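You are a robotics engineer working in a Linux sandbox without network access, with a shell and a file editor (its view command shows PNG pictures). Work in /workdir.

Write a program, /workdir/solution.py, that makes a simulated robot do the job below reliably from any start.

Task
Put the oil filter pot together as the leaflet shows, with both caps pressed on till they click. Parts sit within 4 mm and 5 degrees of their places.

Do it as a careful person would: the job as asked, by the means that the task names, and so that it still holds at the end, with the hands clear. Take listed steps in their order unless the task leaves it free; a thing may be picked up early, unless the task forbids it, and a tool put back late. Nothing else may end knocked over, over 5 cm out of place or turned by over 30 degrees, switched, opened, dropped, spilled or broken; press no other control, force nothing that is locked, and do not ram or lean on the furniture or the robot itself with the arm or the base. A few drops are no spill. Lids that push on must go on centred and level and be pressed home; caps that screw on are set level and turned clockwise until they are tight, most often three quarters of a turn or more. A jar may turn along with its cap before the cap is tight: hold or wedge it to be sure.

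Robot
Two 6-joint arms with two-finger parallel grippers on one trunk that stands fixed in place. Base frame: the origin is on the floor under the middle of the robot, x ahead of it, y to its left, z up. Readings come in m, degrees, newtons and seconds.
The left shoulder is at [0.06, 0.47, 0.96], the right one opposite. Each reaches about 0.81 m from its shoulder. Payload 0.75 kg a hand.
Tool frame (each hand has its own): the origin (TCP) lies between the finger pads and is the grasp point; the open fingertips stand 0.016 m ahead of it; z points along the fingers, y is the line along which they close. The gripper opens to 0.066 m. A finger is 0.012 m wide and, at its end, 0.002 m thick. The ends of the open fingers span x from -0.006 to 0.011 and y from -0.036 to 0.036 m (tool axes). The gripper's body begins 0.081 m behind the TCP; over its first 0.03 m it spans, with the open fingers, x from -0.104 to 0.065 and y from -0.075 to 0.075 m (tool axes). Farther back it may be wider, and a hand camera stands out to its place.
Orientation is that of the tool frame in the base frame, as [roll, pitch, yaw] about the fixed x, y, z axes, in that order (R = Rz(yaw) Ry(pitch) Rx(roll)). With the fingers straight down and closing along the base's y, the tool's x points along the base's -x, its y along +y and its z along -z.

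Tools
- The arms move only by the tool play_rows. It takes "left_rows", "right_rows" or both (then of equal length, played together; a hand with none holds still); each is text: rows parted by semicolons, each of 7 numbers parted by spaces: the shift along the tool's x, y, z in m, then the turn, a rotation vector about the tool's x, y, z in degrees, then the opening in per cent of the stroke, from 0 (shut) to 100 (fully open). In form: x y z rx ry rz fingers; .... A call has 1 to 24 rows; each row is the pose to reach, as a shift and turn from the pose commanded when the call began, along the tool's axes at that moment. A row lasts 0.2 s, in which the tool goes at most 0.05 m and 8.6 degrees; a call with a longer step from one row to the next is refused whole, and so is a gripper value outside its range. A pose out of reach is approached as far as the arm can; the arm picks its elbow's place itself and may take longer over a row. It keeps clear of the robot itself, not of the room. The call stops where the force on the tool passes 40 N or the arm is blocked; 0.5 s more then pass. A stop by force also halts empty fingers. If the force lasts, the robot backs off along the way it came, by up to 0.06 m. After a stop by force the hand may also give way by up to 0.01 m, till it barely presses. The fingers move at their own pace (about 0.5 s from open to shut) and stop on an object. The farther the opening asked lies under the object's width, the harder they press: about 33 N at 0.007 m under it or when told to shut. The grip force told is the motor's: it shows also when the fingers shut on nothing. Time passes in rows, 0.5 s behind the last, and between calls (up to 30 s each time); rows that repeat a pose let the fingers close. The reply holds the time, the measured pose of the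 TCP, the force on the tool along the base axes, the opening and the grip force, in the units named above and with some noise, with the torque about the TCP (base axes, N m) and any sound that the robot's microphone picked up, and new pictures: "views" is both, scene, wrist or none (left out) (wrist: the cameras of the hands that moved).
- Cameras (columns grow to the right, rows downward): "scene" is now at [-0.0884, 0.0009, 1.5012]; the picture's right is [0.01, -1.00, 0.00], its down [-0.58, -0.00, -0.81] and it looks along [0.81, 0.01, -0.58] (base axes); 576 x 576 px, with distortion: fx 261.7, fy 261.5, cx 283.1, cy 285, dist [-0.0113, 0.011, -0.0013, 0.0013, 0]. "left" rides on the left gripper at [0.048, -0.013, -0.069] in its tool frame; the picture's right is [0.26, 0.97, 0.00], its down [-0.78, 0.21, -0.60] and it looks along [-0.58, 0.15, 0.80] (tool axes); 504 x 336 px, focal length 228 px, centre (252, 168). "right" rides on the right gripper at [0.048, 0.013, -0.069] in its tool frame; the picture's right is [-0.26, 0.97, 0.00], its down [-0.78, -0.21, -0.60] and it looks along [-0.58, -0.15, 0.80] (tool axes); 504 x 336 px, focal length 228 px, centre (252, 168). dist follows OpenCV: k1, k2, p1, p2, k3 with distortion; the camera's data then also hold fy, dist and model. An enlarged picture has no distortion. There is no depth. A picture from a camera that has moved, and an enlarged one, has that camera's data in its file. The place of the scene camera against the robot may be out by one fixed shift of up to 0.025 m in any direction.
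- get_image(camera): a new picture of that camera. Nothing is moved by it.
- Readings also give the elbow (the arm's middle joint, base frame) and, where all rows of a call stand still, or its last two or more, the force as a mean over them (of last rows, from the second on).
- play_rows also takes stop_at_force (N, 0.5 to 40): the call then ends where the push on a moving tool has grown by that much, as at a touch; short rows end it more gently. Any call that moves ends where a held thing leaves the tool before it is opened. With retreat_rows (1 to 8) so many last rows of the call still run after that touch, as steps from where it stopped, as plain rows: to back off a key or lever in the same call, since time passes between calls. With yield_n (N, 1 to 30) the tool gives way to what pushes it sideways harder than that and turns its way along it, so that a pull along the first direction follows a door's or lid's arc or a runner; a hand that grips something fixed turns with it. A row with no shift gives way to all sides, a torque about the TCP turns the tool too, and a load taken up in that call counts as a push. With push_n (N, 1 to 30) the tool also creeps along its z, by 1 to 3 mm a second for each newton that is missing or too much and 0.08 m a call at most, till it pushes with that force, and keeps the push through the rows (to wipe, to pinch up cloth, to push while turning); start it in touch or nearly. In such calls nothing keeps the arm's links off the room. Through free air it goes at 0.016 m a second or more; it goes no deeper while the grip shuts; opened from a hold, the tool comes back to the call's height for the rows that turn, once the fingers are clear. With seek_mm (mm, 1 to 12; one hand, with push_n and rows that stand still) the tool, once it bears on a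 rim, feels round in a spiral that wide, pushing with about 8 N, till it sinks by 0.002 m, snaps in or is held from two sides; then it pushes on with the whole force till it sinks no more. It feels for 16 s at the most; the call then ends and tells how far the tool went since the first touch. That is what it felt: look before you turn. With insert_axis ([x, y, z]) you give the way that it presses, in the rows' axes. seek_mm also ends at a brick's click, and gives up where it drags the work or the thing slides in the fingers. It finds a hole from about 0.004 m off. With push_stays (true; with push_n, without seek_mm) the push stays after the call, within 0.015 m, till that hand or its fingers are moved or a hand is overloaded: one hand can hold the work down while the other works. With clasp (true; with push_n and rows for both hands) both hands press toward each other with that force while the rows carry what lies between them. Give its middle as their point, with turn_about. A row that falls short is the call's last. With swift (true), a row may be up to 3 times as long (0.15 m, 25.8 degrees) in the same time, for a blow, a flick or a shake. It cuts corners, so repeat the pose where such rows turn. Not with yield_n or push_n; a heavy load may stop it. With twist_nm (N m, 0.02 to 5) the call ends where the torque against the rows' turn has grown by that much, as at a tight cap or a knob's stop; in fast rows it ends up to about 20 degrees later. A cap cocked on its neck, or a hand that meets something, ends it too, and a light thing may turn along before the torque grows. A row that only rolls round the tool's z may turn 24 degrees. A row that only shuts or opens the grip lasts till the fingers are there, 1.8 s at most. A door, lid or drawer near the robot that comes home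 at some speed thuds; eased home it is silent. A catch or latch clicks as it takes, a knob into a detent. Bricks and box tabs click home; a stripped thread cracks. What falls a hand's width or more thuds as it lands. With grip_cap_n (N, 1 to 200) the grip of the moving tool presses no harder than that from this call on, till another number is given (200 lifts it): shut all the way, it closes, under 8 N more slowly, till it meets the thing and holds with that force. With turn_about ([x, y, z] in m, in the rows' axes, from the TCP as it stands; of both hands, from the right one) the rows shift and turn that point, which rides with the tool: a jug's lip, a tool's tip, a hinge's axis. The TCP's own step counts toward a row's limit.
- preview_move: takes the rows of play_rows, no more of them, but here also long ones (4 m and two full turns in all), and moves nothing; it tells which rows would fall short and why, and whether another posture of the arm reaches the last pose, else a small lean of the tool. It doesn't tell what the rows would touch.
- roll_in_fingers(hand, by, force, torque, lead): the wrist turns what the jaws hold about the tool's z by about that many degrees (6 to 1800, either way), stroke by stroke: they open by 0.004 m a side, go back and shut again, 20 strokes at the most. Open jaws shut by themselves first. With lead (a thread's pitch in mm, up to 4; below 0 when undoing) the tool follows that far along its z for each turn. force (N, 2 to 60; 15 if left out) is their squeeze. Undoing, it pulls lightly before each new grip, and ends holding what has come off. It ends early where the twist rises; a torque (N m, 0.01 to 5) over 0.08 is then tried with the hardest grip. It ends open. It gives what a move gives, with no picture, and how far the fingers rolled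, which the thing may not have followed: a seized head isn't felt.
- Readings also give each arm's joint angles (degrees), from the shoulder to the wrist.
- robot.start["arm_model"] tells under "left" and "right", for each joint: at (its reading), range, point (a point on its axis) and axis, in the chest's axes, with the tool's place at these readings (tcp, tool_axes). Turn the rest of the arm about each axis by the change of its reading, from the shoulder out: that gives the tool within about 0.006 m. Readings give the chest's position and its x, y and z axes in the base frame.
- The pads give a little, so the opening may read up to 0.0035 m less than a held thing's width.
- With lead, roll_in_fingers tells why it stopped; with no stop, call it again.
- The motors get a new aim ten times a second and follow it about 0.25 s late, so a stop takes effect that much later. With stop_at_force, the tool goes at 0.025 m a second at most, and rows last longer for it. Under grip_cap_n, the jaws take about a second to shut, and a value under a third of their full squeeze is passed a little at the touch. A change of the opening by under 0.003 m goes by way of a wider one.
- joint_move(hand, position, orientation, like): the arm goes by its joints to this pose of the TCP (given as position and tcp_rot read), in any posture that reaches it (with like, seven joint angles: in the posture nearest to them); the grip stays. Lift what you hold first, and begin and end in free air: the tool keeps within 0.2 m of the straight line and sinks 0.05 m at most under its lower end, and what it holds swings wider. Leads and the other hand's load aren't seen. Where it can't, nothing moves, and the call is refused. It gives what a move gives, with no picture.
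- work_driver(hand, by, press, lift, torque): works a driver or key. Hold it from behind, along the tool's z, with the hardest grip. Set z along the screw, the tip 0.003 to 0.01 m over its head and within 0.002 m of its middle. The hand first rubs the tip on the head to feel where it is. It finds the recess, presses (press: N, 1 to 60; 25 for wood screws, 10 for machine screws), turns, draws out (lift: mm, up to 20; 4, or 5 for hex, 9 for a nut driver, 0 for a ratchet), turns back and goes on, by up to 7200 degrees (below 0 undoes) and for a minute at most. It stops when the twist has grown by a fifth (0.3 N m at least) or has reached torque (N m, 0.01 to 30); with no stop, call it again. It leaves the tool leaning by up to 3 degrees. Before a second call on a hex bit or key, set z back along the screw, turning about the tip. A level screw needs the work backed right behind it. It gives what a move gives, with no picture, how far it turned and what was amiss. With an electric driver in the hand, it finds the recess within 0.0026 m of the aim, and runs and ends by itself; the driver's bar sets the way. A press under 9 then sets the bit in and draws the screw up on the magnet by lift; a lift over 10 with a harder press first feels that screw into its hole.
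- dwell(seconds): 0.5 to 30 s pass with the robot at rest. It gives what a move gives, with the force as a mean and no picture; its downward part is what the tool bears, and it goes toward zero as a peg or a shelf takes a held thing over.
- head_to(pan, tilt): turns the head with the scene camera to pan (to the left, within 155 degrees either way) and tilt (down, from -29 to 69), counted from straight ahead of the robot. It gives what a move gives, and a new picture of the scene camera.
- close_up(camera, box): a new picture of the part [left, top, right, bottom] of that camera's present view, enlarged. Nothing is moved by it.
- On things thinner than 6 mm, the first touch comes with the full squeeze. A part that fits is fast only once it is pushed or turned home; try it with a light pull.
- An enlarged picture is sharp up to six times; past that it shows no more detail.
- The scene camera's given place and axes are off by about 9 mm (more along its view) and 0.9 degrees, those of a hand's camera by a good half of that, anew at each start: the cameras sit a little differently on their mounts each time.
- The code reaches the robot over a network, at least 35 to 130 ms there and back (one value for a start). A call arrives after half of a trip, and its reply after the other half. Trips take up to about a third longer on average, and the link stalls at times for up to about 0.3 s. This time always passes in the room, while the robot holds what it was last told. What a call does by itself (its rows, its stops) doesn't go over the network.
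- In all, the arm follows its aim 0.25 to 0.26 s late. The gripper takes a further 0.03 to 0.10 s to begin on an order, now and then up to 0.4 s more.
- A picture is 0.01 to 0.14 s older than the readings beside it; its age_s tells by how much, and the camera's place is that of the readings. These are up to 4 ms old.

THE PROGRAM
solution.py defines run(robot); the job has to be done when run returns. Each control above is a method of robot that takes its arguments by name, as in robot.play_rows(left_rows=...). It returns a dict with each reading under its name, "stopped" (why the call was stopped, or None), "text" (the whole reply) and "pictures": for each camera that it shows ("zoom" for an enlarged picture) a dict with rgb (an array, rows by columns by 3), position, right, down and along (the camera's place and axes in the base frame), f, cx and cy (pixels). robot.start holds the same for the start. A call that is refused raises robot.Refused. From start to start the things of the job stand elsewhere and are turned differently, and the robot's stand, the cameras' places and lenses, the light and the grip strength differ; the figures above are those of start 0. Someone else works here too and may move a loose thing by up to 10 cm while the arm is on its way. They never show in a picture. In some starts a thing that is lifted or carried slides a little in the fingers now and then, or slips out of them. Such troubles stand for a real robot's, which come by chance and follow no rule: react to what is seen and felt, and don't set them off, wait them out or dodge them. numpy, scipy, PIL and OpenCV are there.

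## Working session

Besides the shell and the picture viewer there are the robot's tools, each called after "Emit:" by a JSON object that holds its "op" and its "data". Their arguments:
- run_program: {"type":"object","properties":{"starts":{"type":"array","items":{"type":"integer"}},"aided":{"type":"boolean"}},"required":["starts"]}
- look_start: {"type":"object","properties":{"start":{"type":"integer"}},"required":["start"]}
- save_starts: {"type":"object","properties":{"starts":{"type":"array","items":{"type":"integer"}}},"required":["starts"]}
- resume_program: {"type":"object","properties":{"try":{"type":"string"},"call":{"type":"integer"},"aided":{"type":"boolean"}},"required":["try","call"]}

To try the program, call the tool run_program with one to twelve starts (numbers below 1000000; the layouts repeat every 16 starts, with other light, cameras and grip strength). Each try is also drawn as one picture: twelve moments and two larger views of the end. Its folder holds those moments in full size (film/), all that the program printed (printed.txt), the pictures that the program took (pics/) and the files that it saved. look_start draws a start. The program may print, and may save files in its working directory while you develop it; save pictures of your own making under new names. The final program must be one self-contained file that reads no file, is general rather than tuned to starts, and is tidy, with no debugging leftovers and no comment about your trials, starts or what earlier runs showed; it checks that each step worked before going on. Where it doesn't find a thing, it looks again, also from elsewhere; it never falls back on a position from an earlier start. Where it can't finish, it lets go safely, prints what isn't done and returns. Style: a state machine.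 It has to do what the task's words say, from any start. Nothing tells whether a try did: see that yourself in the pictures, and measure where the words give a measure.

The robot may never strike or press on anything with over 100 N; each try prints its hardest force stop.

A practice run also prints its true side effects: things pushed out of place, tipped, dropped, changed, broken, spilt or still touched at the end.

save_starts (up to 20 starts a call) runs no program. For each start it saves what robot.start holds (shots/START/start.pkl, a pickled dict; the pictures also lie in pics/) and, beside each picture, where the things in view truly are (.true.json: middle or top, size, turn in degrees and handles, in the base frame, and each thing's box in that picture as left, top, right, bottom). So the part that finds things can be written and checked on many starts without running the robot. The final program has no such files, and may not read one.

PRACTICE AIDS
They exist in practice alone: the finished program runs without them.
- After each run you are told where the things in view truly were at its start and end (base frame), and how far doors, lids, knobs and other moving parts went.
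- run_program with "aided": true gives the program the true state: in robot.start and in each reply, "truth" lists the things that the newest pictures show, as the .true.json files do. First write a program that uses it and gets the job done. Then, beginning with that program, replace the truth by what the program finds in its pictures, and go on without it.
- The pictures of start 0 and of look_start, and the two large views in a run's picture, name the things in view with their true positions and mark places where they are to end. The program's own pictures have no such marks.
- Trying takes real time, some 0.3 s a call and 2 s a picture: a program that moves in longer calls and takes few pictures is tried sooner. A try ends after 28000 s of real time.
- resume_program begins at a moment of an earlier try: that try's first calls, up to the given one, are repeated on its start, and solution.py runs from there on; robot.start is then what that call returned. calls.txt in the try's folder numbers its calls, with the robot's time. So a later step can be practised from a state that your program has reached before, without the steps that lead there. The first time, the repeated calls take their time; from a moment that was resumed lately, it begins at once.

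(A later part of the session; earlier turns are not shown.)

View /tmp/a.png

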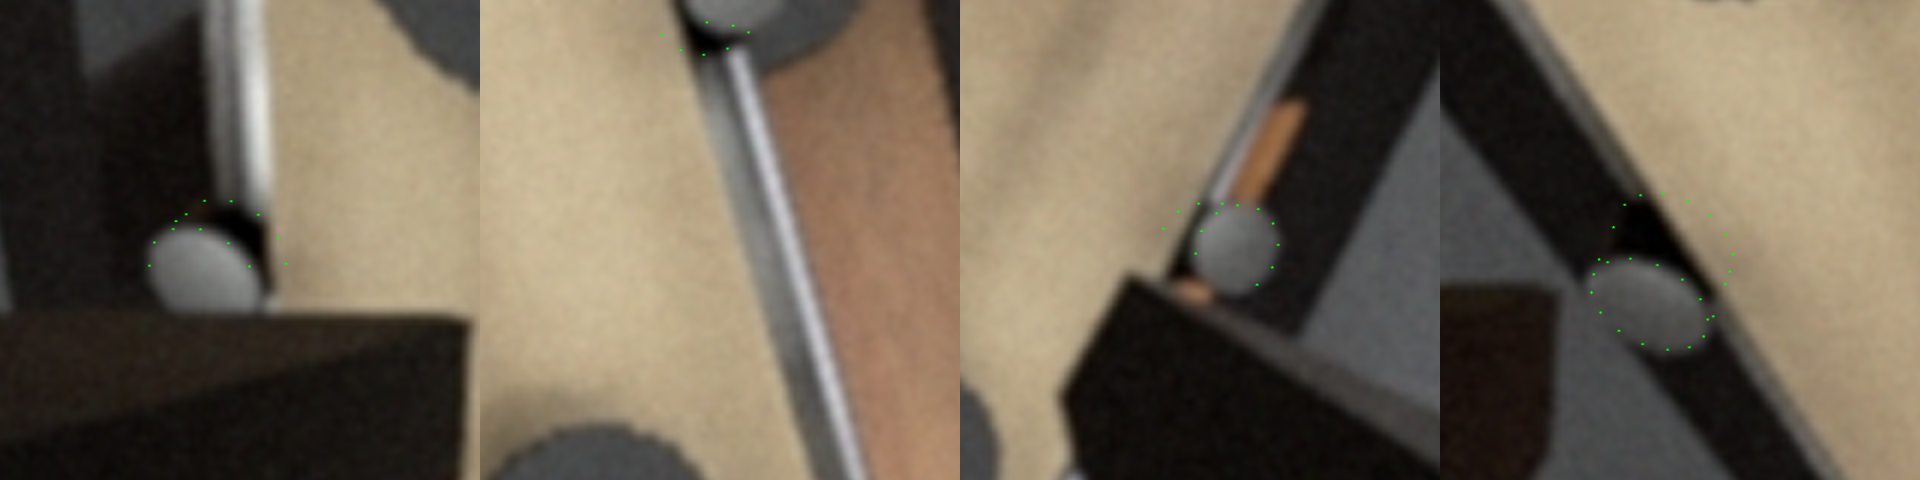

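```bash
cd /workdir; wc -l src/*.py; cat src/50_finding.py
```

```text
   147 src/10_geometry.py
   200 src/20_shapes.py
    39 src/25_leaflet.py
   201 src/30_vision.py
   209 src/40_arm.py
    60 src/45_hand.py
   179 src/50_finding.py
   269 src/55_scene.py
   125 src/60_routes.py
   345 src/70_plans.py
   569 src/80_job.py
  2343 total


# ---------------------------------------------------------------- finding things in pictures

BOARD_HALF = np.array([0.1, 0.47])
WORK_AREA = np.array([(0.22, -0.56), (0.74, 0.72)])
SIGHT = 0.5
# A circle on each part, as radius and height in mm, that shows its colour.
PAINT = {'pot': (66.2, 90), 'bowl': (63.5, 72.5), 'strainer': (61.5, 17), 'lid': (61.5, 11), 'support disc': (21.5, 9.5),
         'felt ring': (18, 10.5), 'cartridge': (17, 18.5), 'clamp cap': (10, 14.5), 'spout cap': (6, 18.5)}


def unhidden(view, points, others):
    """Which points show in the view, given the (shape, pose) of the things that may stand before them."""
    free = view.shows(view.project(points))
    for shape, pose in others:
        back = inverse(pose)
        free[free] = ~shape.blocks(apply(back, points[free]), apply(back, view.eye), 1.5 * MM)
    return free


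def visible_outline(view, shape, others=()):
    def outline(pose):
        points, tangents = shape.edges(apply(inverse(pose), view.eye), 4 * view.pixel_size(pose[:3, 3]))
        free = unhidden(view, apply(pose, points), others)
        return points[free], tangents[free], free.mean() if len(free) else 0.0
    return outline


def settle_on_edges(view, shape, start, expected, spread, others=(), reach=4):
    reaches = [r for r in (14, 10, 7, 5, 4, 3) if r <= reach] + [2, 2]
    return fit_outline(view, visible_outline(view, shape, others), start, expected, spread, reaches)


def refine(view, shape, expected, error, tilt, others):
    """Fit a body that lies within some error (m) and tilt (degrees) of where it is expected."""
    view = view.coarse(expected[:3, 3], shape.ripple)
    points, tangents, _ = visible_outline(view, shape, others)(expected)
    if len(points) < 12:
        return Fit(expected)
    points, tangents = apply(expected, points), tangents @ expected[:3, :3].T
    middle = points.mean(0)
    pixel, axes = view.pixel_size(middle), turn_onto(UP, unit(middle - view.eye))
    slack = int(np.clip(round(error / pixel / 12), 1, 3))
    deep = 2 * slack * pixel * np.linalg.norm(middle - view.eye) / shape.radius
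    across = span(error, 1.5 * slack * pixel)
    shifts = lattice(across, across, span(error, deep)) @ axes.T
    scores = view.edge_scores(points, tangents, shifts, slack) - 0.08 * (shifts ** 2).sum(1) / error ** 2
    fits = [settle_on_edges(view, shape, shifted(expected, shifts[i]), expected, [error] * 3 + [tilt, tilt, 1], others,
                            2 * slack + 3) for i in peaks(shifts @ axes[:, :2], scores, 2, 5 * slack * pixel)]
    return max(fits, key=lambda fit: fit.support)


def pose_vector(pose):
    """Place and tilt of a turned body."""
    return np.r_[pose[:3, 3], np.degrees([-pose[1, 2], pose[0, 2]])]


def combine(expected, spreads, sightings):
    """The poses of some bodies in one arm's frame that agree best with the sightings of both hands' cameras.

    sightings holds (index of the body, its radius, the eye, the fit, whether that eye is the other arm's).
    """
    count, centre = len(expected), expected[0][:3, 3]
    information = np.diag(1 / np.r_[np.ravel(spreads), [0.008] * 3, [0.8] * 2] ** 2)
    pull = np.zeros(len(information))
    for index, radius, eye, fit, foreign in sightings:
        ray, lever = fit.pose[:3, 3] - eye, fit.pose[:3, 3] - centre
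        noise = fit.covariance[:5, :5] + np.diag(np.array([0.25 * MM] * 3 + [0.3] * 2) ** 2)
        noise[:3, :3] += np.outer(ray, ray) * (0.2 * MM / radius) ** 2
        design = np.zeros((5, len(pull)))
        design[:, 5 * index:5 * index + 5] = np.eye(5)
        if foreign:
            design[:, -5:] = np.eye(5)
            design[:3, -2:] = np.radians(np.cross(np.eye(3)[:2], lever)).T
        weight = design.T @ np.linalg.inv(noise)
        information += weight @ design
        pull += weight @ (pose_vector(fit.pose) - pose_vector(expected[index]))
    steps = np.linalg.solve(information, pull).reshape(-1, 5)[:count]
    return [frame(pose[:3, 3] + step[:3], turn([*step[3:], 0]) @ pose[:3, :3]) for pose, step in zip(expected, steps)]


def paint_of(view, name, pose, others=()):
    """Median colour of a part's face, and how speckled it is; None where it doesn't show."""
    local, eye = circle(*np.array(PAINT[name]) * MM, 72), apply(inverse(pose), view.eye)
    faces = unit(local * [1, 1, 0]) if name == 'pot' else UP
    points = apply(pose, local[~SHAPES[name].blocks(local, eye, -0.4 * MM) & ((unit(eye - local) * faces).sum(1) > 0.2)])
    colours = view.colours(points[unhidden(view, points, others)])
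    if len(colours) < 8:
        return None
    light = colours.sum(1)
    return np.median(colours, 0) + 1, np.percentile(np.abs(light[2:] - light[:-2]), 80) / (np.percentile(light, 80) + 30)


def sweep(view, shape, feet, rotation, slack):
    """Score a shape's outline at each of these places. Gives the places that are in sight, and their scores.

    The edges that run across the outline's length are scored apart, so that a straight line doesn't pass for it.
    """
    tops = feet + rotation[:, 2] * shape.height
    feet = feet[view.frames(view.project(tops), -10) & (np.linalg.norm(tops - view.eye, axis=1) < SIGHT)]
    tiles = np.floor(feet[:, :2] / 0.07) @ [1000, 1]
    scores = np.zeros(len(feet))
    for tile in np.unique(tiles):
        middle = feet[tiles == tile].mean(0)
        points, tangents = shape.edges(rotation.T @ (view.eye - middle), 3 * view.pixel_size(middle))
        keep = np.linspace(0, len(points) - 1, min(len(points), 56)).astype(int)
        points, tangents = points[keep] @ rotation.T, tangents[keep] @ rotation.T
        normals = view.normals(points + middle, tangents)[1]
        order = np.argsort(np.abs(normals @ np.linalg.eigh(normals.T @ normals)[1][:, 1]))
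        across, along = (view.edge_scores(points[group], tangents[group], feet[tiles == tile], slack)
                         for group in np.split(order, [len(order) // 3]))
        scores[tiles == tile] = (across + along + 2 * np.minimum(across, along)) / 4
    return feet, scores


def work_area(step, heights):
    return lattice(*[np.arange(low, high, step) for low, high in WORK_AREA.T], heights)


def is_red(colour):
    return colour[0] > 0.9 * (colour[1] + colour[2])


def rough_sightings(view, name):
    """Where a large part may stand in a view whose camera pose isn't calibrated yet."""
    shape = BODIES[name]
    feet, scores = sweep(view, shape, work_area(0.006, BOARD_Z + span(0.036, 0.012)), np.eye(3), 2)
    found = []
    for i in peaks(feet[:, :2], scores, 4, 0.02):
        if scores[i] < 0.2:
            break
        fit = settle_on_edges(view, shape, frame(feet[i]), frame(feet[i]), [0.02] * 3 + [6, 6, 1], reach=7)
        paint = paint_of(view, name, fit.pose) if fit.support > 0.55 and fit.seen > 0.5 else None
        if paint and is_red(paint[0]) == (name in ('pot', 'lid')) and abs(fit.pose[2, 3] - BOARD_Z) < 0.04 \
                and angle_between(fit.pose[:3, 2], UP) < 11:
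            found.append(Sighting(view, name, fit))
    return found


class Sighting:
    """A part as one picture shows it. It keeps its place before the camera when the arm is calibrated anew."""

    def __init__(self, view, name, fit):
        self.view, self.name, self.fit = view, name, fit
        self.before_camera = inverse(view.pose) @ fit.pose
        self.score = fit.score

    @property
    def pose(self):
        return self.view.pose @ self.before_camera


def calibrate(hands, stands):
    """Find the errors of the joint readings by which each part stands level on the board in all of its sightings.

    stands holds a list of sightings for each part. Gives the parts' places.
    """
    arm_noise = np.diag(np.array([1.5 * MM] * 3 + [0.5] * 2) ** 2)
    whiten = {s: np.linalg.cholesky(np.linalg.inv(s.fit.covariance[:5, :5] + arm_noise)).T for g in stands for s in g}
    spread = np.tile([2.5] * 6 + [4 * MM] * 3, len(hands))

    def misfits(x):
        errors = dict(zip(hands, (x[:len(spread)] * spread).reshape(-1, 9)))
        rows = [x[:len(spread)]]
        for group, place in zip(stands, x[len(spread):].reshape(-1, 2)):
            for s in group:
                hand = s.view.hand
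                pose = hand.true_pose(s.view.joints, errors[hand]) @ hand.mount @ s.before_camera
                off = whiten[s] @ (pose_vector(pose) - (*place, BOARD_Z, 0, 0))
                rows.append(off / (1 + off @ off / 12) ** 0.25)
        return np.concatenate(rows)

    start = np.r_[np.concatenate([hand.errors for hand in hands]) / spread,
                  np.ravel([group[0].pose[:2, 3] for group in stands])]
    x = least_squares(misfits, start, x_scale='jac', max_nfev=15).x
    for hand, errors in zip(hands, (x[:len(spread)] * spread).reshape(-1, 9)):
        hand.errors = errors
    return [np.array([*place, BOARD_Z]) for place in x[len(spread):].reshape(-1, 2)]
```

```bash
cd /workdir; cat src/55_scene.py
```

```text
# ---------------------------------------------------------------- the scene

class Scene:
    """What is known of the board and of the parts, and the means to find it out.

    fitted lists the parts that are in place. The pose of a lost part only tells where it was last.
    """

    def __init__(self, hands):
        self.hands = hands
        self.poses, self.fitted, self.lost = {}, [], set()
        self.board, self.wood, self.surveyed = None, {}, []

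    @property
    def pending(self):
        return [name for name in SEATS if name not in self.fitted]

    @property
    def crown(self):
        """The uppermost large part of the pot as it stands."""
        return [name for name in ['pot', *self.fitted] if name in LARGE][-1]

    def partner(self, hand):
        return next(other for other in self.hands if other is not hand)

    def place(self, name):
        return self.poses[name][:3, 3]

    @property
    def unsure(self):
        return self.lost.union(self.fitted if 'pot' in self.lost else ())

    def others(self, *names):
        return [((ROAMING if name in self.unsure else SHAPES)[name], pose)
                for name, pose in self.poses.items() if name not in names]

    def sure_others(self, *names):
        return self.others(*names, *self.unsure)

    def before(self, view, *names):
        """What may stand before these parts in a view."""
        return self.sure_others(*names) + view.bystanders

    def put(self, name, pose):
        self.poses[name] = pose
        self.lost.discard(name)
        self.poses.update({part: seat_pose(self.poses['pot'], part) for part in self.fitted})

    def fit(self, name):
        self.fitted.append(name)
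        self.put(name, seat_pose(self.poses['pot'], name))

    def supposing(self, name, pose):
        """A copy of the scene with one part elsewhere."""
        scene = copy(self)
        scene.poses, scene.fitted, scene.lost = dict(self.poses), list(self.fitted), set(self.lost)
        scene.put(name, pose)
        return scene

    # -- the first survey

    def find_large(self, views):
        """Find the large parts, and calibrate the arms on them."""
        rough = [s for view in views for name in LARGE for s in rough_sightings(view, name)]
        stands = {}
        while rough:
            def company(seed):
                near = [s for s in rough if s.name == seed.name and level_distance(s.pose, seed.pose) < 0.06]
                return list({s.view: s for s in sorted(near, key=lambda s: s.score)}.values())[::-1]
            group = max(map(company, rough), key=lambda group: sum(s.score ** 3 for s in group))
            stands[group[0].name] = group
            rough = [s for s in rough if s.name not in stands and level_distance(s.pose, group[0].pose) > 0.1]
        for reach in (7, 4, None):
            stands = {name: group for name, group in stands.items() if group}
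            if not stands:
                return
            places = calibrate(self.hands, list(stands.values()))
            self.poses = {name: frame(place) for name, place in zip(stands, places)}
            for view in views:
                view.pose = view.hand.true_pose(view.joints) @ view.hand.mount
            if reach:
                stands = {name: self.sightings(views, name, reach) for name in stands}

    def sightings(self, views, name, reach):
        found, pose = [], self.poses[name]
        others = [(BODIES[other], p) for other, p in self.poses.items() if other != name]
        for view in views:
            if np.linalg.norm(pose[:3, 3] - view.eye) < SIGHT + 0.05:
                fit = settle_on_edges(view, BODIES[name], pose, pose, [0.02] * 3 + [6, 6, 1], others, reach)
                if fit.support > 0.55 and fit.seen > 0.45:
                    found.append(Sighting(view, name, fit))
        return found

    def find_spout(self, views, habit=0.0):
        """Turn the pot's model until spout and handle lie where the pictures show them, the one red and the other not.

        habit is what it counts for that the pot has kept its turn.
        """
        shape, angles = SHAPES['pot'], np.arange(0, 360, 2)
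        spout, handle = (sample_line(a, b, 8)[0] for a, b, _ in shape.tubes[1::2])
        scores = habit * np.exp(-(wrap(angles - bearing(self.poses['pot'][:, 0])) / 12) ** 2)
        for view in (view for view in views if np.linalg.norm(self.place('pot') - view.eye) < SIGHT + 0.05):
            crown = self.poses[self.crown]
            fit = refine(view, BODIES[self.crown], crown, 0.008, 0.5, self.before(view, self.crown))
            place = self.place('pot') + (fit.pose - crown)[:3, 3] * (fit.support > 0.55 and fit.seen > 0.4)
            others = self.before(view, 'pot') + [(BODIES['pot'], frame(place))]
            for k, angle in enumerate(angles):
                pose = frame(place, about_z(angle))
                points, tangents = join(side_lines(shape.tubes, apply(inverse(pose), view.eye), 0.006))
                points = apply(pose, np.vstack([spout, handle, points]))
                free = unhidden(view, points, others)
                wrong = is_red(view.rgb[view.index(view.project(points[:16]))].T.astype(float)) != (np.arange(16) < 8)
                scores[k] -= 0.03 * np.sum(wrong & free[:16])
                if free[16:].any():
                    scores[k] += free[16:].mean() * view.edge_scores(
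                        points[16:][free[16:]], tangents[free[16:]] @ pose[:3, :3].T, np.zeros((1, 3)), 1)[0]
        note('spout', angles[scores.argmax()], scores.max().round(2), scores[np.abs(wrap(angles - angles[scores.argmax()])) > 20].max().round(2))
        self.put('pot', frame(self.place('pot'), about_z(angles[scores.argmax()])))

    def find_board(self, views):
        """Lay the board's rectangle where it is brighter inside than just outside, on both sides."""
        cell, best = 0.0025, -np.inf
        across, along = span(0.25, cell), span(0.75, 4 * cell)
        wide, long, strip = int(2 * BOARD_HALF[0] / cell), int(2 * BOARD_HALF[1] / 4 / cell), 6
        for yaw in span(3, 0.5):
            origin = frame((*self.place('pot')[:2], BOARD_Z), about_z(yaw))
            light = top_view(views, apply(origin, lattice(across, along, [0]))).reshape(len(across), -1)
            sides, ends = steps_in(light, strip), steps_in(light.T, 3).T
            sides = cv2.boxFilter(sides, -1, (long, 1), normalize=False)
            ends = cv2.boxFilter(ends, -1, (1, wide), normalize=False) / 4
            near, far = np.roll(sides, wide // 2, 0), -np.roll(sides, -wide // 2, 0)
            scores = near + far + 2 * np.minimum(near, far) + 2 * (np.roll(ends, long // 2, 1) - np.roll(ends, -long // 2, 1))
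            scores[np.abs(across) > 0.1] = scores[:, np.abs(along) > 0.2] = -np.inf
            if scores.max() > best:
                i, j = np.unravel_index(scores.argmax(), scores.shape)
                best, self.board = scores.max(), origin @ frame((across[i], along[j], 0))

    def learn_colours(self, views):
        """The board's colour in each camera is the measure for all others."""
        points = apply(self.board, lattice(span(0.085, 0.017), span(0.45, 0.015), [0]))
        for hand in self.hands:
            colours = [view.colours(points[unhidden(view, points, self.others())]) for view in views if view.hand is hand]
            self.wood[hand.side] = np.median(np.vstack(colours), 0) + 1

    def chances(self, name, spots):
        """How likely a lost part is at each spot: near where it was last, or where the first pictures didn't reach."""
        chances = 0.02 + 0.05 * (np.abs(apply(inverse(self.board), spots)[:, 0]) < 0.16)
        if name in self.poses:
            away = np.linalg.norm((spots - self.place(name))[:, :2], axis=1)
            return chances + np.interp(away, (0.02, 0.05, 0.11, 0.15), (8, 1, 1, 0))
        for view in self.surveyed:
            chances[unhidden(view, spots, self.sure_others()) & (np.linalg.norm(spots - view.eye, axis=1) < SIGHT)] *= 0.5
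        return chances

    # -- loose parts

    def resting_places(self, name, step, around=None, radius=None):
        """The ways a part can lie, as (rotation, feet): flat on board or counter, or aslant on the board's edge.

        A part that is fitted goes wherever the pot can.
        """
        shape, height = (BODIES['pot'], home_height(name) * MM) if name in self.fitted else (BODIES[name], 0)
        if around is None:
            feet = work_area(step, [BOARD_Z])
        else:
            feet = lattice(around[0] + span(radius, step), around[1] + span(radius, step), [BOARD_Z])
        out = (np.abs(apply(inverse(self.board), feet)[:, :2]) - BOARD_HALF).max(1)
        ways = [(np.eye(3), np.vstack([feet[out < 0.008],
                                       feet[out > shape.foot_radius - 0.01] - UP * (BOARD_Z - COUNTER_Z)]))]
        for side in (1, -1):
            for tilt in (15, 20, 26, 33, 41) if name in SMALL else (6, 8, 11):
                angle = np.radians(tilt)
                out = (BOARD_Z - COUNTER_Z) / np.tan(angle) - shape.foot_radius * np.cos(angle)
                if -0.004 < out < shape.foot_radius:
                    feet = lattice(side * (BOARD_HALF[0] + out + span(0.009, step)), span(BOARD_HALF[1], step),
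                                   [COUNTER_Z - BOARD_Z + shape.foot_radius * np.sin(angle)])
                    ways.append((self.board[:3, :3] @ about_y(side * tilt), apply(self.board, feet)))
        for rotation, feet in ways:
            feet = feet[apply(inverse(self.board), feet)[:, 0] > -0.145]
            if around is not None:
                feet = feet[np.linalg.norm(feet[:, :2] - around[:2], axis=1) < radius]
            for other, pose in self.sure_others(name):
                feet = feet[other.distance(apply(inverse(pose), feet + UP * 0.008)) > 0.5 * min(shape.radius, 0.03)]
            if len(feet):
                yield rotation, feet + rotation[:, 2] * height

    def recognise(self, view, name, around=None, radius=None):
        """The fits of a part in a view that have its outline and its colour, the best first."""
        shape, others = BODIES[name], self.before(view, name)
        view = view if around is None else view.coarse(around, shape.ripple)
        pixel = 0.0015 if around is None else view.pixel_size(around)
        step = float(np.clip(5 * pixel, 0.001, 0.003))
        slack = int(np.clip(round(0.6 * step / pixel), 1, 4))
        poses, scores = [], []
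        for rotation, feet in self.resting_places(name, step, around, radius):
            feet, score = sweep(view, shape, feet, rotation, slack)
            best = peaks(feet, score, 5, shape.radius / 2)
            poses += [frame(feet[i], rotation) for i in best]
            scores += list(score[best])
        poses = [poses[i] for i in peaks(np.reshape(poses, (-1, 4, 4))[:, :3, 3], np.array(scores), 5, 0.003)]
        fits = [refine(view, shape, pose, 0.007, 2, others) if name in LARGE else
                settle_on_edges(view, shape, pose, pose, [0.004, 0.004, 0.002, 2.5, 2.5, 1], others, 2 * slack + 2)
                for pose in poses]
        return sorted((fit for fit in fits if self.accepts(view, name, fit)), key=lambda fit: -fit.score)

    def pinpoint(self, view, name, pose):
        """A part's pose in a view that shows closely where it is expected; None if it isn't there."""
        poses = [fit.pose for fit in self.recognise(view, name, pose[:3, 3], 0.02)[:1]] + [pose]
        fits = [refine(view, BODIES[name], start, 0.005, 1.5, self.before(view, name)) for start in poses]
        fits = [fit for fit in fits if fit.support > 0.55 and self.accepts(view, name, fit)]
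        if not fits:
            return None
        found = max(fits, key=lambda fit: fit.score).pose
        return frame(found[:3, 3], turn_onto(pose[:3, 2], found[:3, 2]) @ pose[:3, :3])

    def accepts(self, view, name, fit):
        return fit.support > 0.45 and fit.least > 0.2 and fit.seen > 0.4 and self.looks_like(view, name, fit.pose)

    def looks_like(self, view, name, pose):
        paint = paint_of(view, name, pose, self.before(view, name))
        if paint is None:
            return name == 'pot'
        if name in LARGE:
            return is_red(paint[0]) == (name in ('pot', 'lid'))
        (red, green, blue), speckle = paint[0] / self.wood[view.hand.side], paint[1]
        if speckle > 0.25:
            return name == 'support disc' and blue > red
        return {'felt ring': green > 0.85 and blue > red,
                'cartridge': green < 0.85 and blue > red,
                'clamp cap': red > 0.7 and blue < 0.75 * red and green > 0.45 * red,
                'spout cap': green < 0.9 and blue > 0.9 * red}.get(name, False)

    def find_small(self, views, name):
        """Put a small part where the most views agree on it. It counts as lost unless they show it clearly."""
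        fits, most = [], 0.0
        for view in views:
            fits.append(self.recognise(view, name))
            for fit in (fit for group in fits for fit in group):
                votes = 0.01 * fit.score + sum(
                    max([other.score ** 3 for other in group if level_distance(other.pose, fit.pose) < 0.012], default=0)
                    for group in fits)
                if votes > most:
                    best, most = fit, votes
            if most > 1:
                break
        if most > 0.1:
            self.poses[name] = best.pose
        if most < 0.35:
            self.lost.add(name)
        note('votes', name, len(fits), round(most, 2))


def top_view(views, points):
    """The mean logarithm of the brightness with which the views show these points; nan where none does."""
    total, count = np.zeros(len(points)), np.zeros(len(points))
    for view in views:
        pixels = view.project(points)
        shown = view.shows(pixels) & (np.linalg.norm(points - view.eye, axis=1) < SIGHT + 0.1)
        total[shown] += np.log(view.rgb[view.index(pixels[shown])][:, 1] + 20.0)
        count += shown
    return np.where(count > 0, total / np.maximum(count, 1), np.nan)


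def steps_in(light, strip):
    """How much brighter the strip after each row is than the strip before it."""
    rise = sum(np.roll(light, -k, 0) - np.roll(light, k, 0) for k in range(1, strip + 1)) / strip
    return np.clip(np.nan_to_num(rise), -0.6, 0.6)
```

```bash
cd /workdir; sed -n 1,300p src/80_job.py
```

```text
# ---------------------------------------------------------------- the job

# Tool poses as x, y, z, azimuth and lean: where each hand waits, and from where it first looks over the board.
PARKED = {'left': (0.34, 0.50, 1.30, -15, 65), 'right': (0.30, -0.36, 1.32, 20, 65)}
SURVEY = {'left': [(0.34, 0.30, 1.18, -90, 30), (0.48, 0.31, 1.15, -80, 10), (0.42, 0.42, 1.17, -90, 0),
                   (0.39, 0.37, 1.16, 50, -10), (0.47, 0.38, 1.19, 100, -20)],
          'right': [(0.28, -0.23, 1.18, 20, 15), (0.32, -0.23, 1.2, 0, 15), (0.32, -0.15, 1.14, 70, 0),
                    (0.41, -0.17, 1.14, 80, 15)]}
# How often a state may be entered for one part.
PATIENCE = 24


class State(Enum):
    CALIBRATE = auto()
    SURVEY = auto()
    CHOOSE = auto()
    SEARCH = auto()
    APPROACH = auto()
    GRASP = auto()
    SLIDE_POT = auto()
    SET_DOWN = auto()
    CARRY = auto()
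    ALIGN = auto()
    INSERT = auto()
    PRESS = auto()
    RELEASE = auto()
    INSPECT = auto()
    RECOVER = auto()
    GIVE_UP = auto()
    WITHDRAW = auto()
    DONE = auto()


def stance(x, y, z, azimuth, lean):
    return frame((x, y, z), tool_rotation(azimuth, lean))


def rim_points(name, pose, rims=None):
    """Points just outside a part's rims."""
    return np.vstack([apply(pose, circle(radius + 0.002, height + 0.002, 12)) for radius, height in SHAPES[name].rims[:rims]])


class Job:
    """The state machine. Each state is a method of that name, which gives the next state.

    plan is the carry at hand, host the pose of its seat as the working hand sees it, and watching the hands that look on.
    depth is how far into its seat the part was let go, and refuted lists the places where a part was looked for in vain.
    """

    def __init__(self, robot):
        self.link = Link(robot)
        self.hands = [Hand(self.link, side) for side in ('left', 'right')]
        self.scene = Scene(self.hands)
        self.plan = self.host = self.depth = self.pot_goal = self.trouble = None
        self.watching, self.seat_sighting, self.refuted, self.counts = [], [], [], Counter()

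    def step(self, state):
        try:
            if self.count(state) > PATIENCE:
                raise Trouble(f'the step {state.name} did not work in {PATIENCE} tries')
            return getattr(self, state.name.lower())()
        except Dropped:
            return State.WITHDRAW if self.trouble else State.RECOVER
        except Trouble as trouble:
            print(f'Trouble: {trouble}.')
            self.trouble = trouble
            return {State.GIVE_UP: State.WITHDRAW, State.WITHDRAW: State.DONE}.get(state, State.GIVE_UP)

    def count(self, event):
        """Count an event, and tell how often it has happened since the last part was fitted."""
        self.counts[event, len(self.scene.fitted)] += 1
        return self.counts[event, len(self.scene.fitted)]

    # -- moving and looking

    def go(self, hand, goal):
        """Bring a hand to a pose by a free way, and check that it got there."""
        gap, load = (hand.gap, self.plan) if hand.holding else (hand.opening, None)
        for _ in range(3):
            corners, spare = route(self.scene, hand, [hand.pose, goal], gap, self.obstacles(hand), load)
            note('go', hand.side, corners and len(corners), round(spare * 1000) if corners else None)
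            if spare < -0.04:
                break
            stopped = hand.swing(corners)
            if separation(hand.pose, goal)[0] < 0.02:
                return
            note('short', stopped, self.link.readings['text'][-300:])
            if stopped:
                hand.slide(raised(hand.pose, 0.05))
        raise Trouble(f'the {hand.side} hand finds no free way')

    def obstacles(self, hand):
        scene, plan = self.scene, self.plan
        if self.link.holds:
            scene.put(plan.name, plan.part)
        return scene.others(plan.name if hand.holding else None) + scene.partner(hand).bodies

    def make_room(self, hand, goal, *beyond):
        """Park the other hand if it is near this one's way to a pose, or near the poses beyond."""
        scene, partner, load = self.scene, self.scene.partner(hand), self.plan if hand.holding else None
        if not partner.holding and separation(partner.pose, stance(*PARKED[partner.side]))[0] > 0.05:
            way = [raised(blend(hand.pose, goal, share), rise) for share in (0.1, 0.3, 0.5, 0.75) for rise in (0, 0.1)]
            way += [goal, *beyond]
            rooms = [clearance(scene, hand, way, STROKE, bodies, load) for bodies in (partner.bodies, [])]
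            if (rooms[0] < np.minimum(rooms[1], 0.015)).any():
                self.go(partner, stance(*PARKED[partner.side]))

    def travel(self, hand, goal, *beyond):
        self.make_room(hand, goal, *beyond)
        self.go(hand, goal)

    def face(self, hand, points, handy, taken=()):
        """Bring a free hand to where it sees these points well."""
        self.obstacles(hand)
        merit, tool, seen = viewpoint(self.scene, hand, points, np.ones(len(points)), handy, taken)
        note('face', hand.side, round(merit, 2), seen is not None and seen.mean().round(2))
        hand.opening = STROKE
        if tool is not None and separation(tool, hand.pose)[0] > 0.002:
            self.travel(hand, tool)

    def look(self, hand, points=None):
        view = hand.look(points)
        view.bystanders = self.scene.partner(hand).bodies
        return view

    def look_closely(self, hand, name, pose):
        """The pose of a part that is expected at about this one, from an enlarged picture; None if it isn't there."""
        shape = SHAPES[name]
        view = self.look(hand, np.vstack([apply(pose, circle(shape.radius + 0.018, z, 12)) for z in (0, shape.height)]))
        found = self.scene.pinpoint(view, name, pose)
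        note('closely', hand.side, name, found is not None and ((pose_vector(found) - pose_vector(pose)) * [1e3, 1e3, 1e3, 1, 1]).round(1))
        sketch(view, name, Fit(pose if found is None else found), [])
        return found

    def check_spout(self, hand, view):
        """See how the pot is turned, from this view and from one that shows what it hides."""
        scene = self.scene
        around = apply(scene.poses['pot'], circle(SPOUT_OUT * MM, 0.09, 36))
        hidden = around[~unhidden(view, around, scene.before(view))]
        self.face(hand, np.vstack([around, hidden, hidden]), raised(hand.pose, 0.03))
        scene.find_spout([view, self.look(hand)], 0.05)

    # -- the part and its seat

    @property
    def seat(self):
        return SEATS[self.plan.name]

    def on_axis(self, height):
        """The point on the seat's axis at a height in mm above the pot's foot."""
        return apply(self.host, UP * (height - home_height(self.seat.host)) * MM)

    def height_of(self, part):
        return apply(inverse(self.host), part[:3, 3])[2] / MM + home_height(self.seat.host)

    def offset_of(self, part):
        """The shift that brings a part's foot onto the seat's axis."""
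        return self.on_axis(self.height_of(part)) - part[:3, 3]

    def misfit_of(self, part):
        """How far a part is off the seat's axis, in mm and in degrees."""
        return np.linalg.norm(self.offset_of(part)) / MM, angle_between(part[:3, 2], self.host[:3, 2])

    def is_home(self, part):
        """Whether a part that is seen at this pose sits in its place. One that hangs on an edge stands higher there."""
        (off, tilt), ledge = self.misfit_of(part), min(self.seat.entry - self.seat.home, 14)
        return off < 8 and self.height_of(part) < self.seat.home + 0.75 * ledge \
            and np.radians(tilt) * SHAPES[self.plan.name].radius < 0.35 * ledge * MM

    def over_seat(self, height):
        """The tool's pose that holds the part level on its seat's axis at this height."""
        part = self.plan.part
        return self.plan.tool_for(frame(self.on_axis(height), turn_onto(part[:3, 2], self.host[:3, 2]) @ part[:3, :3]))

    def measure(self, part, error):
        """See where a part and its seat are. Gives the part's pose, or None, and whether the seat was seen.

        A hand that only looks on stands still, so what it saw of the seat holds when the part comes to hide that.
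        """
        plan, scene = self.plan, self.scene
        names, expected, sightings = (plan.name, self.seat.host), [part, self.host], []
        for hand in self.watching:
            foreign, poses = hand is not plan.hand, [part, self.host]
            view = self.look(hand, np.vstack([rim_points(*pair) for pair in zip(names, poses)]))
            for index, name in enumerate(names):
                others = scene.before(view, *names, 'pot') + [(SHAPES[names[1 - index]], poses[1 - index])]
                others += [(BODIES['pot'], scene.poses['pot'])] * ('pot' not in names)
                fit = refine(view, BODIES[name], poses[index], error + 0.005 * foreign, (5, 1.5)[index], others)
                if index == 0 and fit.support < 0.6 and plan.hand.holding:
                    swivelled = [refine(view, BODIES[name], pose, 0.012, 6, others) for pose in plan.swivels()]
                    fit = max([fit] + [other for other in swivelled if other.credible and other.support > fit.support + 0.12],
                              key=lambda fit: fit.support)
                note('  ', hand.side, name, 'sup %.2f %.2f seen %.2f' % (fit.support, fit.least, fit.seen), ((pose_vector(fit.pose) - pose_vector(expected[index])) * [1e3, 1e3, 1e3, 1, 1]).round(1))
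                sketch(view, name, fit, others)
                if not fit.credible:
                    continue
                sighting = index, SHAPES[name].radius, view.eye, fit, foreign
                if foreign and index:
                    if fit.score > 0.35 or not self.seat_sighting:
                        self.seat_sighting = [sighting]
                    continue
                sightings.append(sighting)
                if foreign:
                    poses = [fit.pose, shifted(self.host, (fit.pose - part)[:3, 3])]
                elif not index:
                    part = poses[0] = fit.pose
        seen = [index for index, *_ in sightings + self.seat_sighting]
        part, self.host = combine(expected, [[0.01] * 3 + [10, 10], [error] * 3 + [0.7, 0.7]], sightings + self.seat_sighting)
        note('measured', seen, (self.offset_of(part) * 1000).round(1), round(self.height_of(part), 1), round(self.misfit_of(part)[1], 1))
        return part if 0 in seen else None, 1 in seen

    def call_observer(self):
        """Bring the other hand to where it sees the part and its seat."""
        plan, observer = self.plan, self.scene.partner(self.plan.hand)
        worker = hand_shape(round(HANDLING[plan.name].opening))
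        taken = [(worker, plan.tool_for(plan.goal)), (worker, raised(plan.hand.pose, 0.02)),
                 (SHAPES[plan.name], frame(self.on_axis(self.seat.entry + HEADROOM)))]
        self.face(observer, np.vstack([rim_points(plan.name, plan.part, 2), rim_points(self.seat.host, self.host, 2),
                                       rim_points(self.seat.host, self.host, 1)]), observer.pose, taken)
        self.watching, self.seat_sighting = [plan.hand, observer], []

    def centre(self, within):
        """Nudge the held part to within some mm of its seat's axis."""
        plan = self.plan
        for _ in range(6):
            if self.misfit_of(plan.part)[0] < within:
                break
            plan.hand.nudge(plan.part[:3, 3], 0.8 * self.offset_of(plan.part))
            note('nudged', (self.offset_of(plan.part) * 1000).round(1), round(self.height_of(plan.part), 1))

    def lose(self, name):
        self.scene.lost.add(name)
        return State.CHOOSE

    # -- the states

    def calibrate(self):
        """Find how each camera sits on its hand."""
        for hand in self.hands:
            for swerve in (0, -25, 25):
                x, y, z, azimuth, lean = PARKED[hand.side]
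                hand.swing([hand.joints_for(stance(x, y, z, azimuth + swerve, lean - abs(swerve)))])
                if hand.find_fingers(hand.look(), False) and hand.find_fingers(hand.close_up([102, 30, 402, 230]), True):
                    break
            else:
                raise Trouble(f"the {hand.side} camera doesn't show the fingers")
        return State.SURVEY

    def survey(self):
        """Look over the board, calibrate the arms, and find the parts."""
        scene, views = self.scene, self.scene.surveyed
        for shift in ((0, 0, 0), (0.03, -0.05, 0.01), (-0.03, 0.05, 0.03)):
            for hand in self.hands:
                for spot in SURVEY[hand.side]:
                    hand.swing([lifted(hand, shifted(stance(*spot), shift), 0)])
                    views.append(hand.look())
            scene.find_large(views)
            if all(name in scene.poses for name in LARGE):
                break
        if 'pot' not in scene.poses:
            raise Trouble("the pot isn't to be seen")
        scene.find_spout(views)
        scene.find_board(views)
        scene.learn_colours(views)
        for name in SMALL:
            scene.find_small(views, name)
        scene.lost.update(name for name in SEATS if name not in scene.poses)
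        note({name: (pose[:3, 3] * 1000).round().tolist() for name, pose in scene.poses.items()}, scene.lost)
        return State.CHOOSE

    def choose(self):
        """Decide what to carry next, and where to."""
        scene = self.scene
        if scene.lost:
            return State.SEARCH
        if not scene.pending:
            return State.WITHDRAW
        name, plan = scene.pending[0], None
        if self.link.holds:
            plan = plan_held(scene, self.plan) or plan_set_aside(scene, self.plan)
        elif not scene.fitted and self.counts['pot moved', 0] < 6:
            plan, self.pot_goal = plan_ahead(scene, self.pot_goal)
        plan = plan or plan_part(scene, name, 5 if self.count('planned') < 4 else AWKWARD, True)
        if not plan:
            raise Trouble(f'there is no way to bring the {name} to its place')
        self.plan = plan
        note('PLAN', plan.name, plan.hand.side, plan.final, round(plan.cost, 1), 'lean', round(180 - tilt_of(plan.in_hand)), (plan.goal[:3, 3] * 1000).round())
        if self.link.holds:
            return State.CARRY if plan.final else State.SET_DOWN
        return State.APPROACH

    def search(self):
        """Look for a lost part, first near where it was and then everywhere, till a close look confirms it."""
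        scene = self.scene
        name = next(name for name in SHAPES if name in scene.lost)
        shown = scene.crown if name == 'pot' else name
        spots = np.vstack([feet for _, feet in scene.resting_places(shown, 0.03)][:1]) + UP * (SHAPES[shown].height + 0.004)
        chances = scene.chances(name, spots)
```

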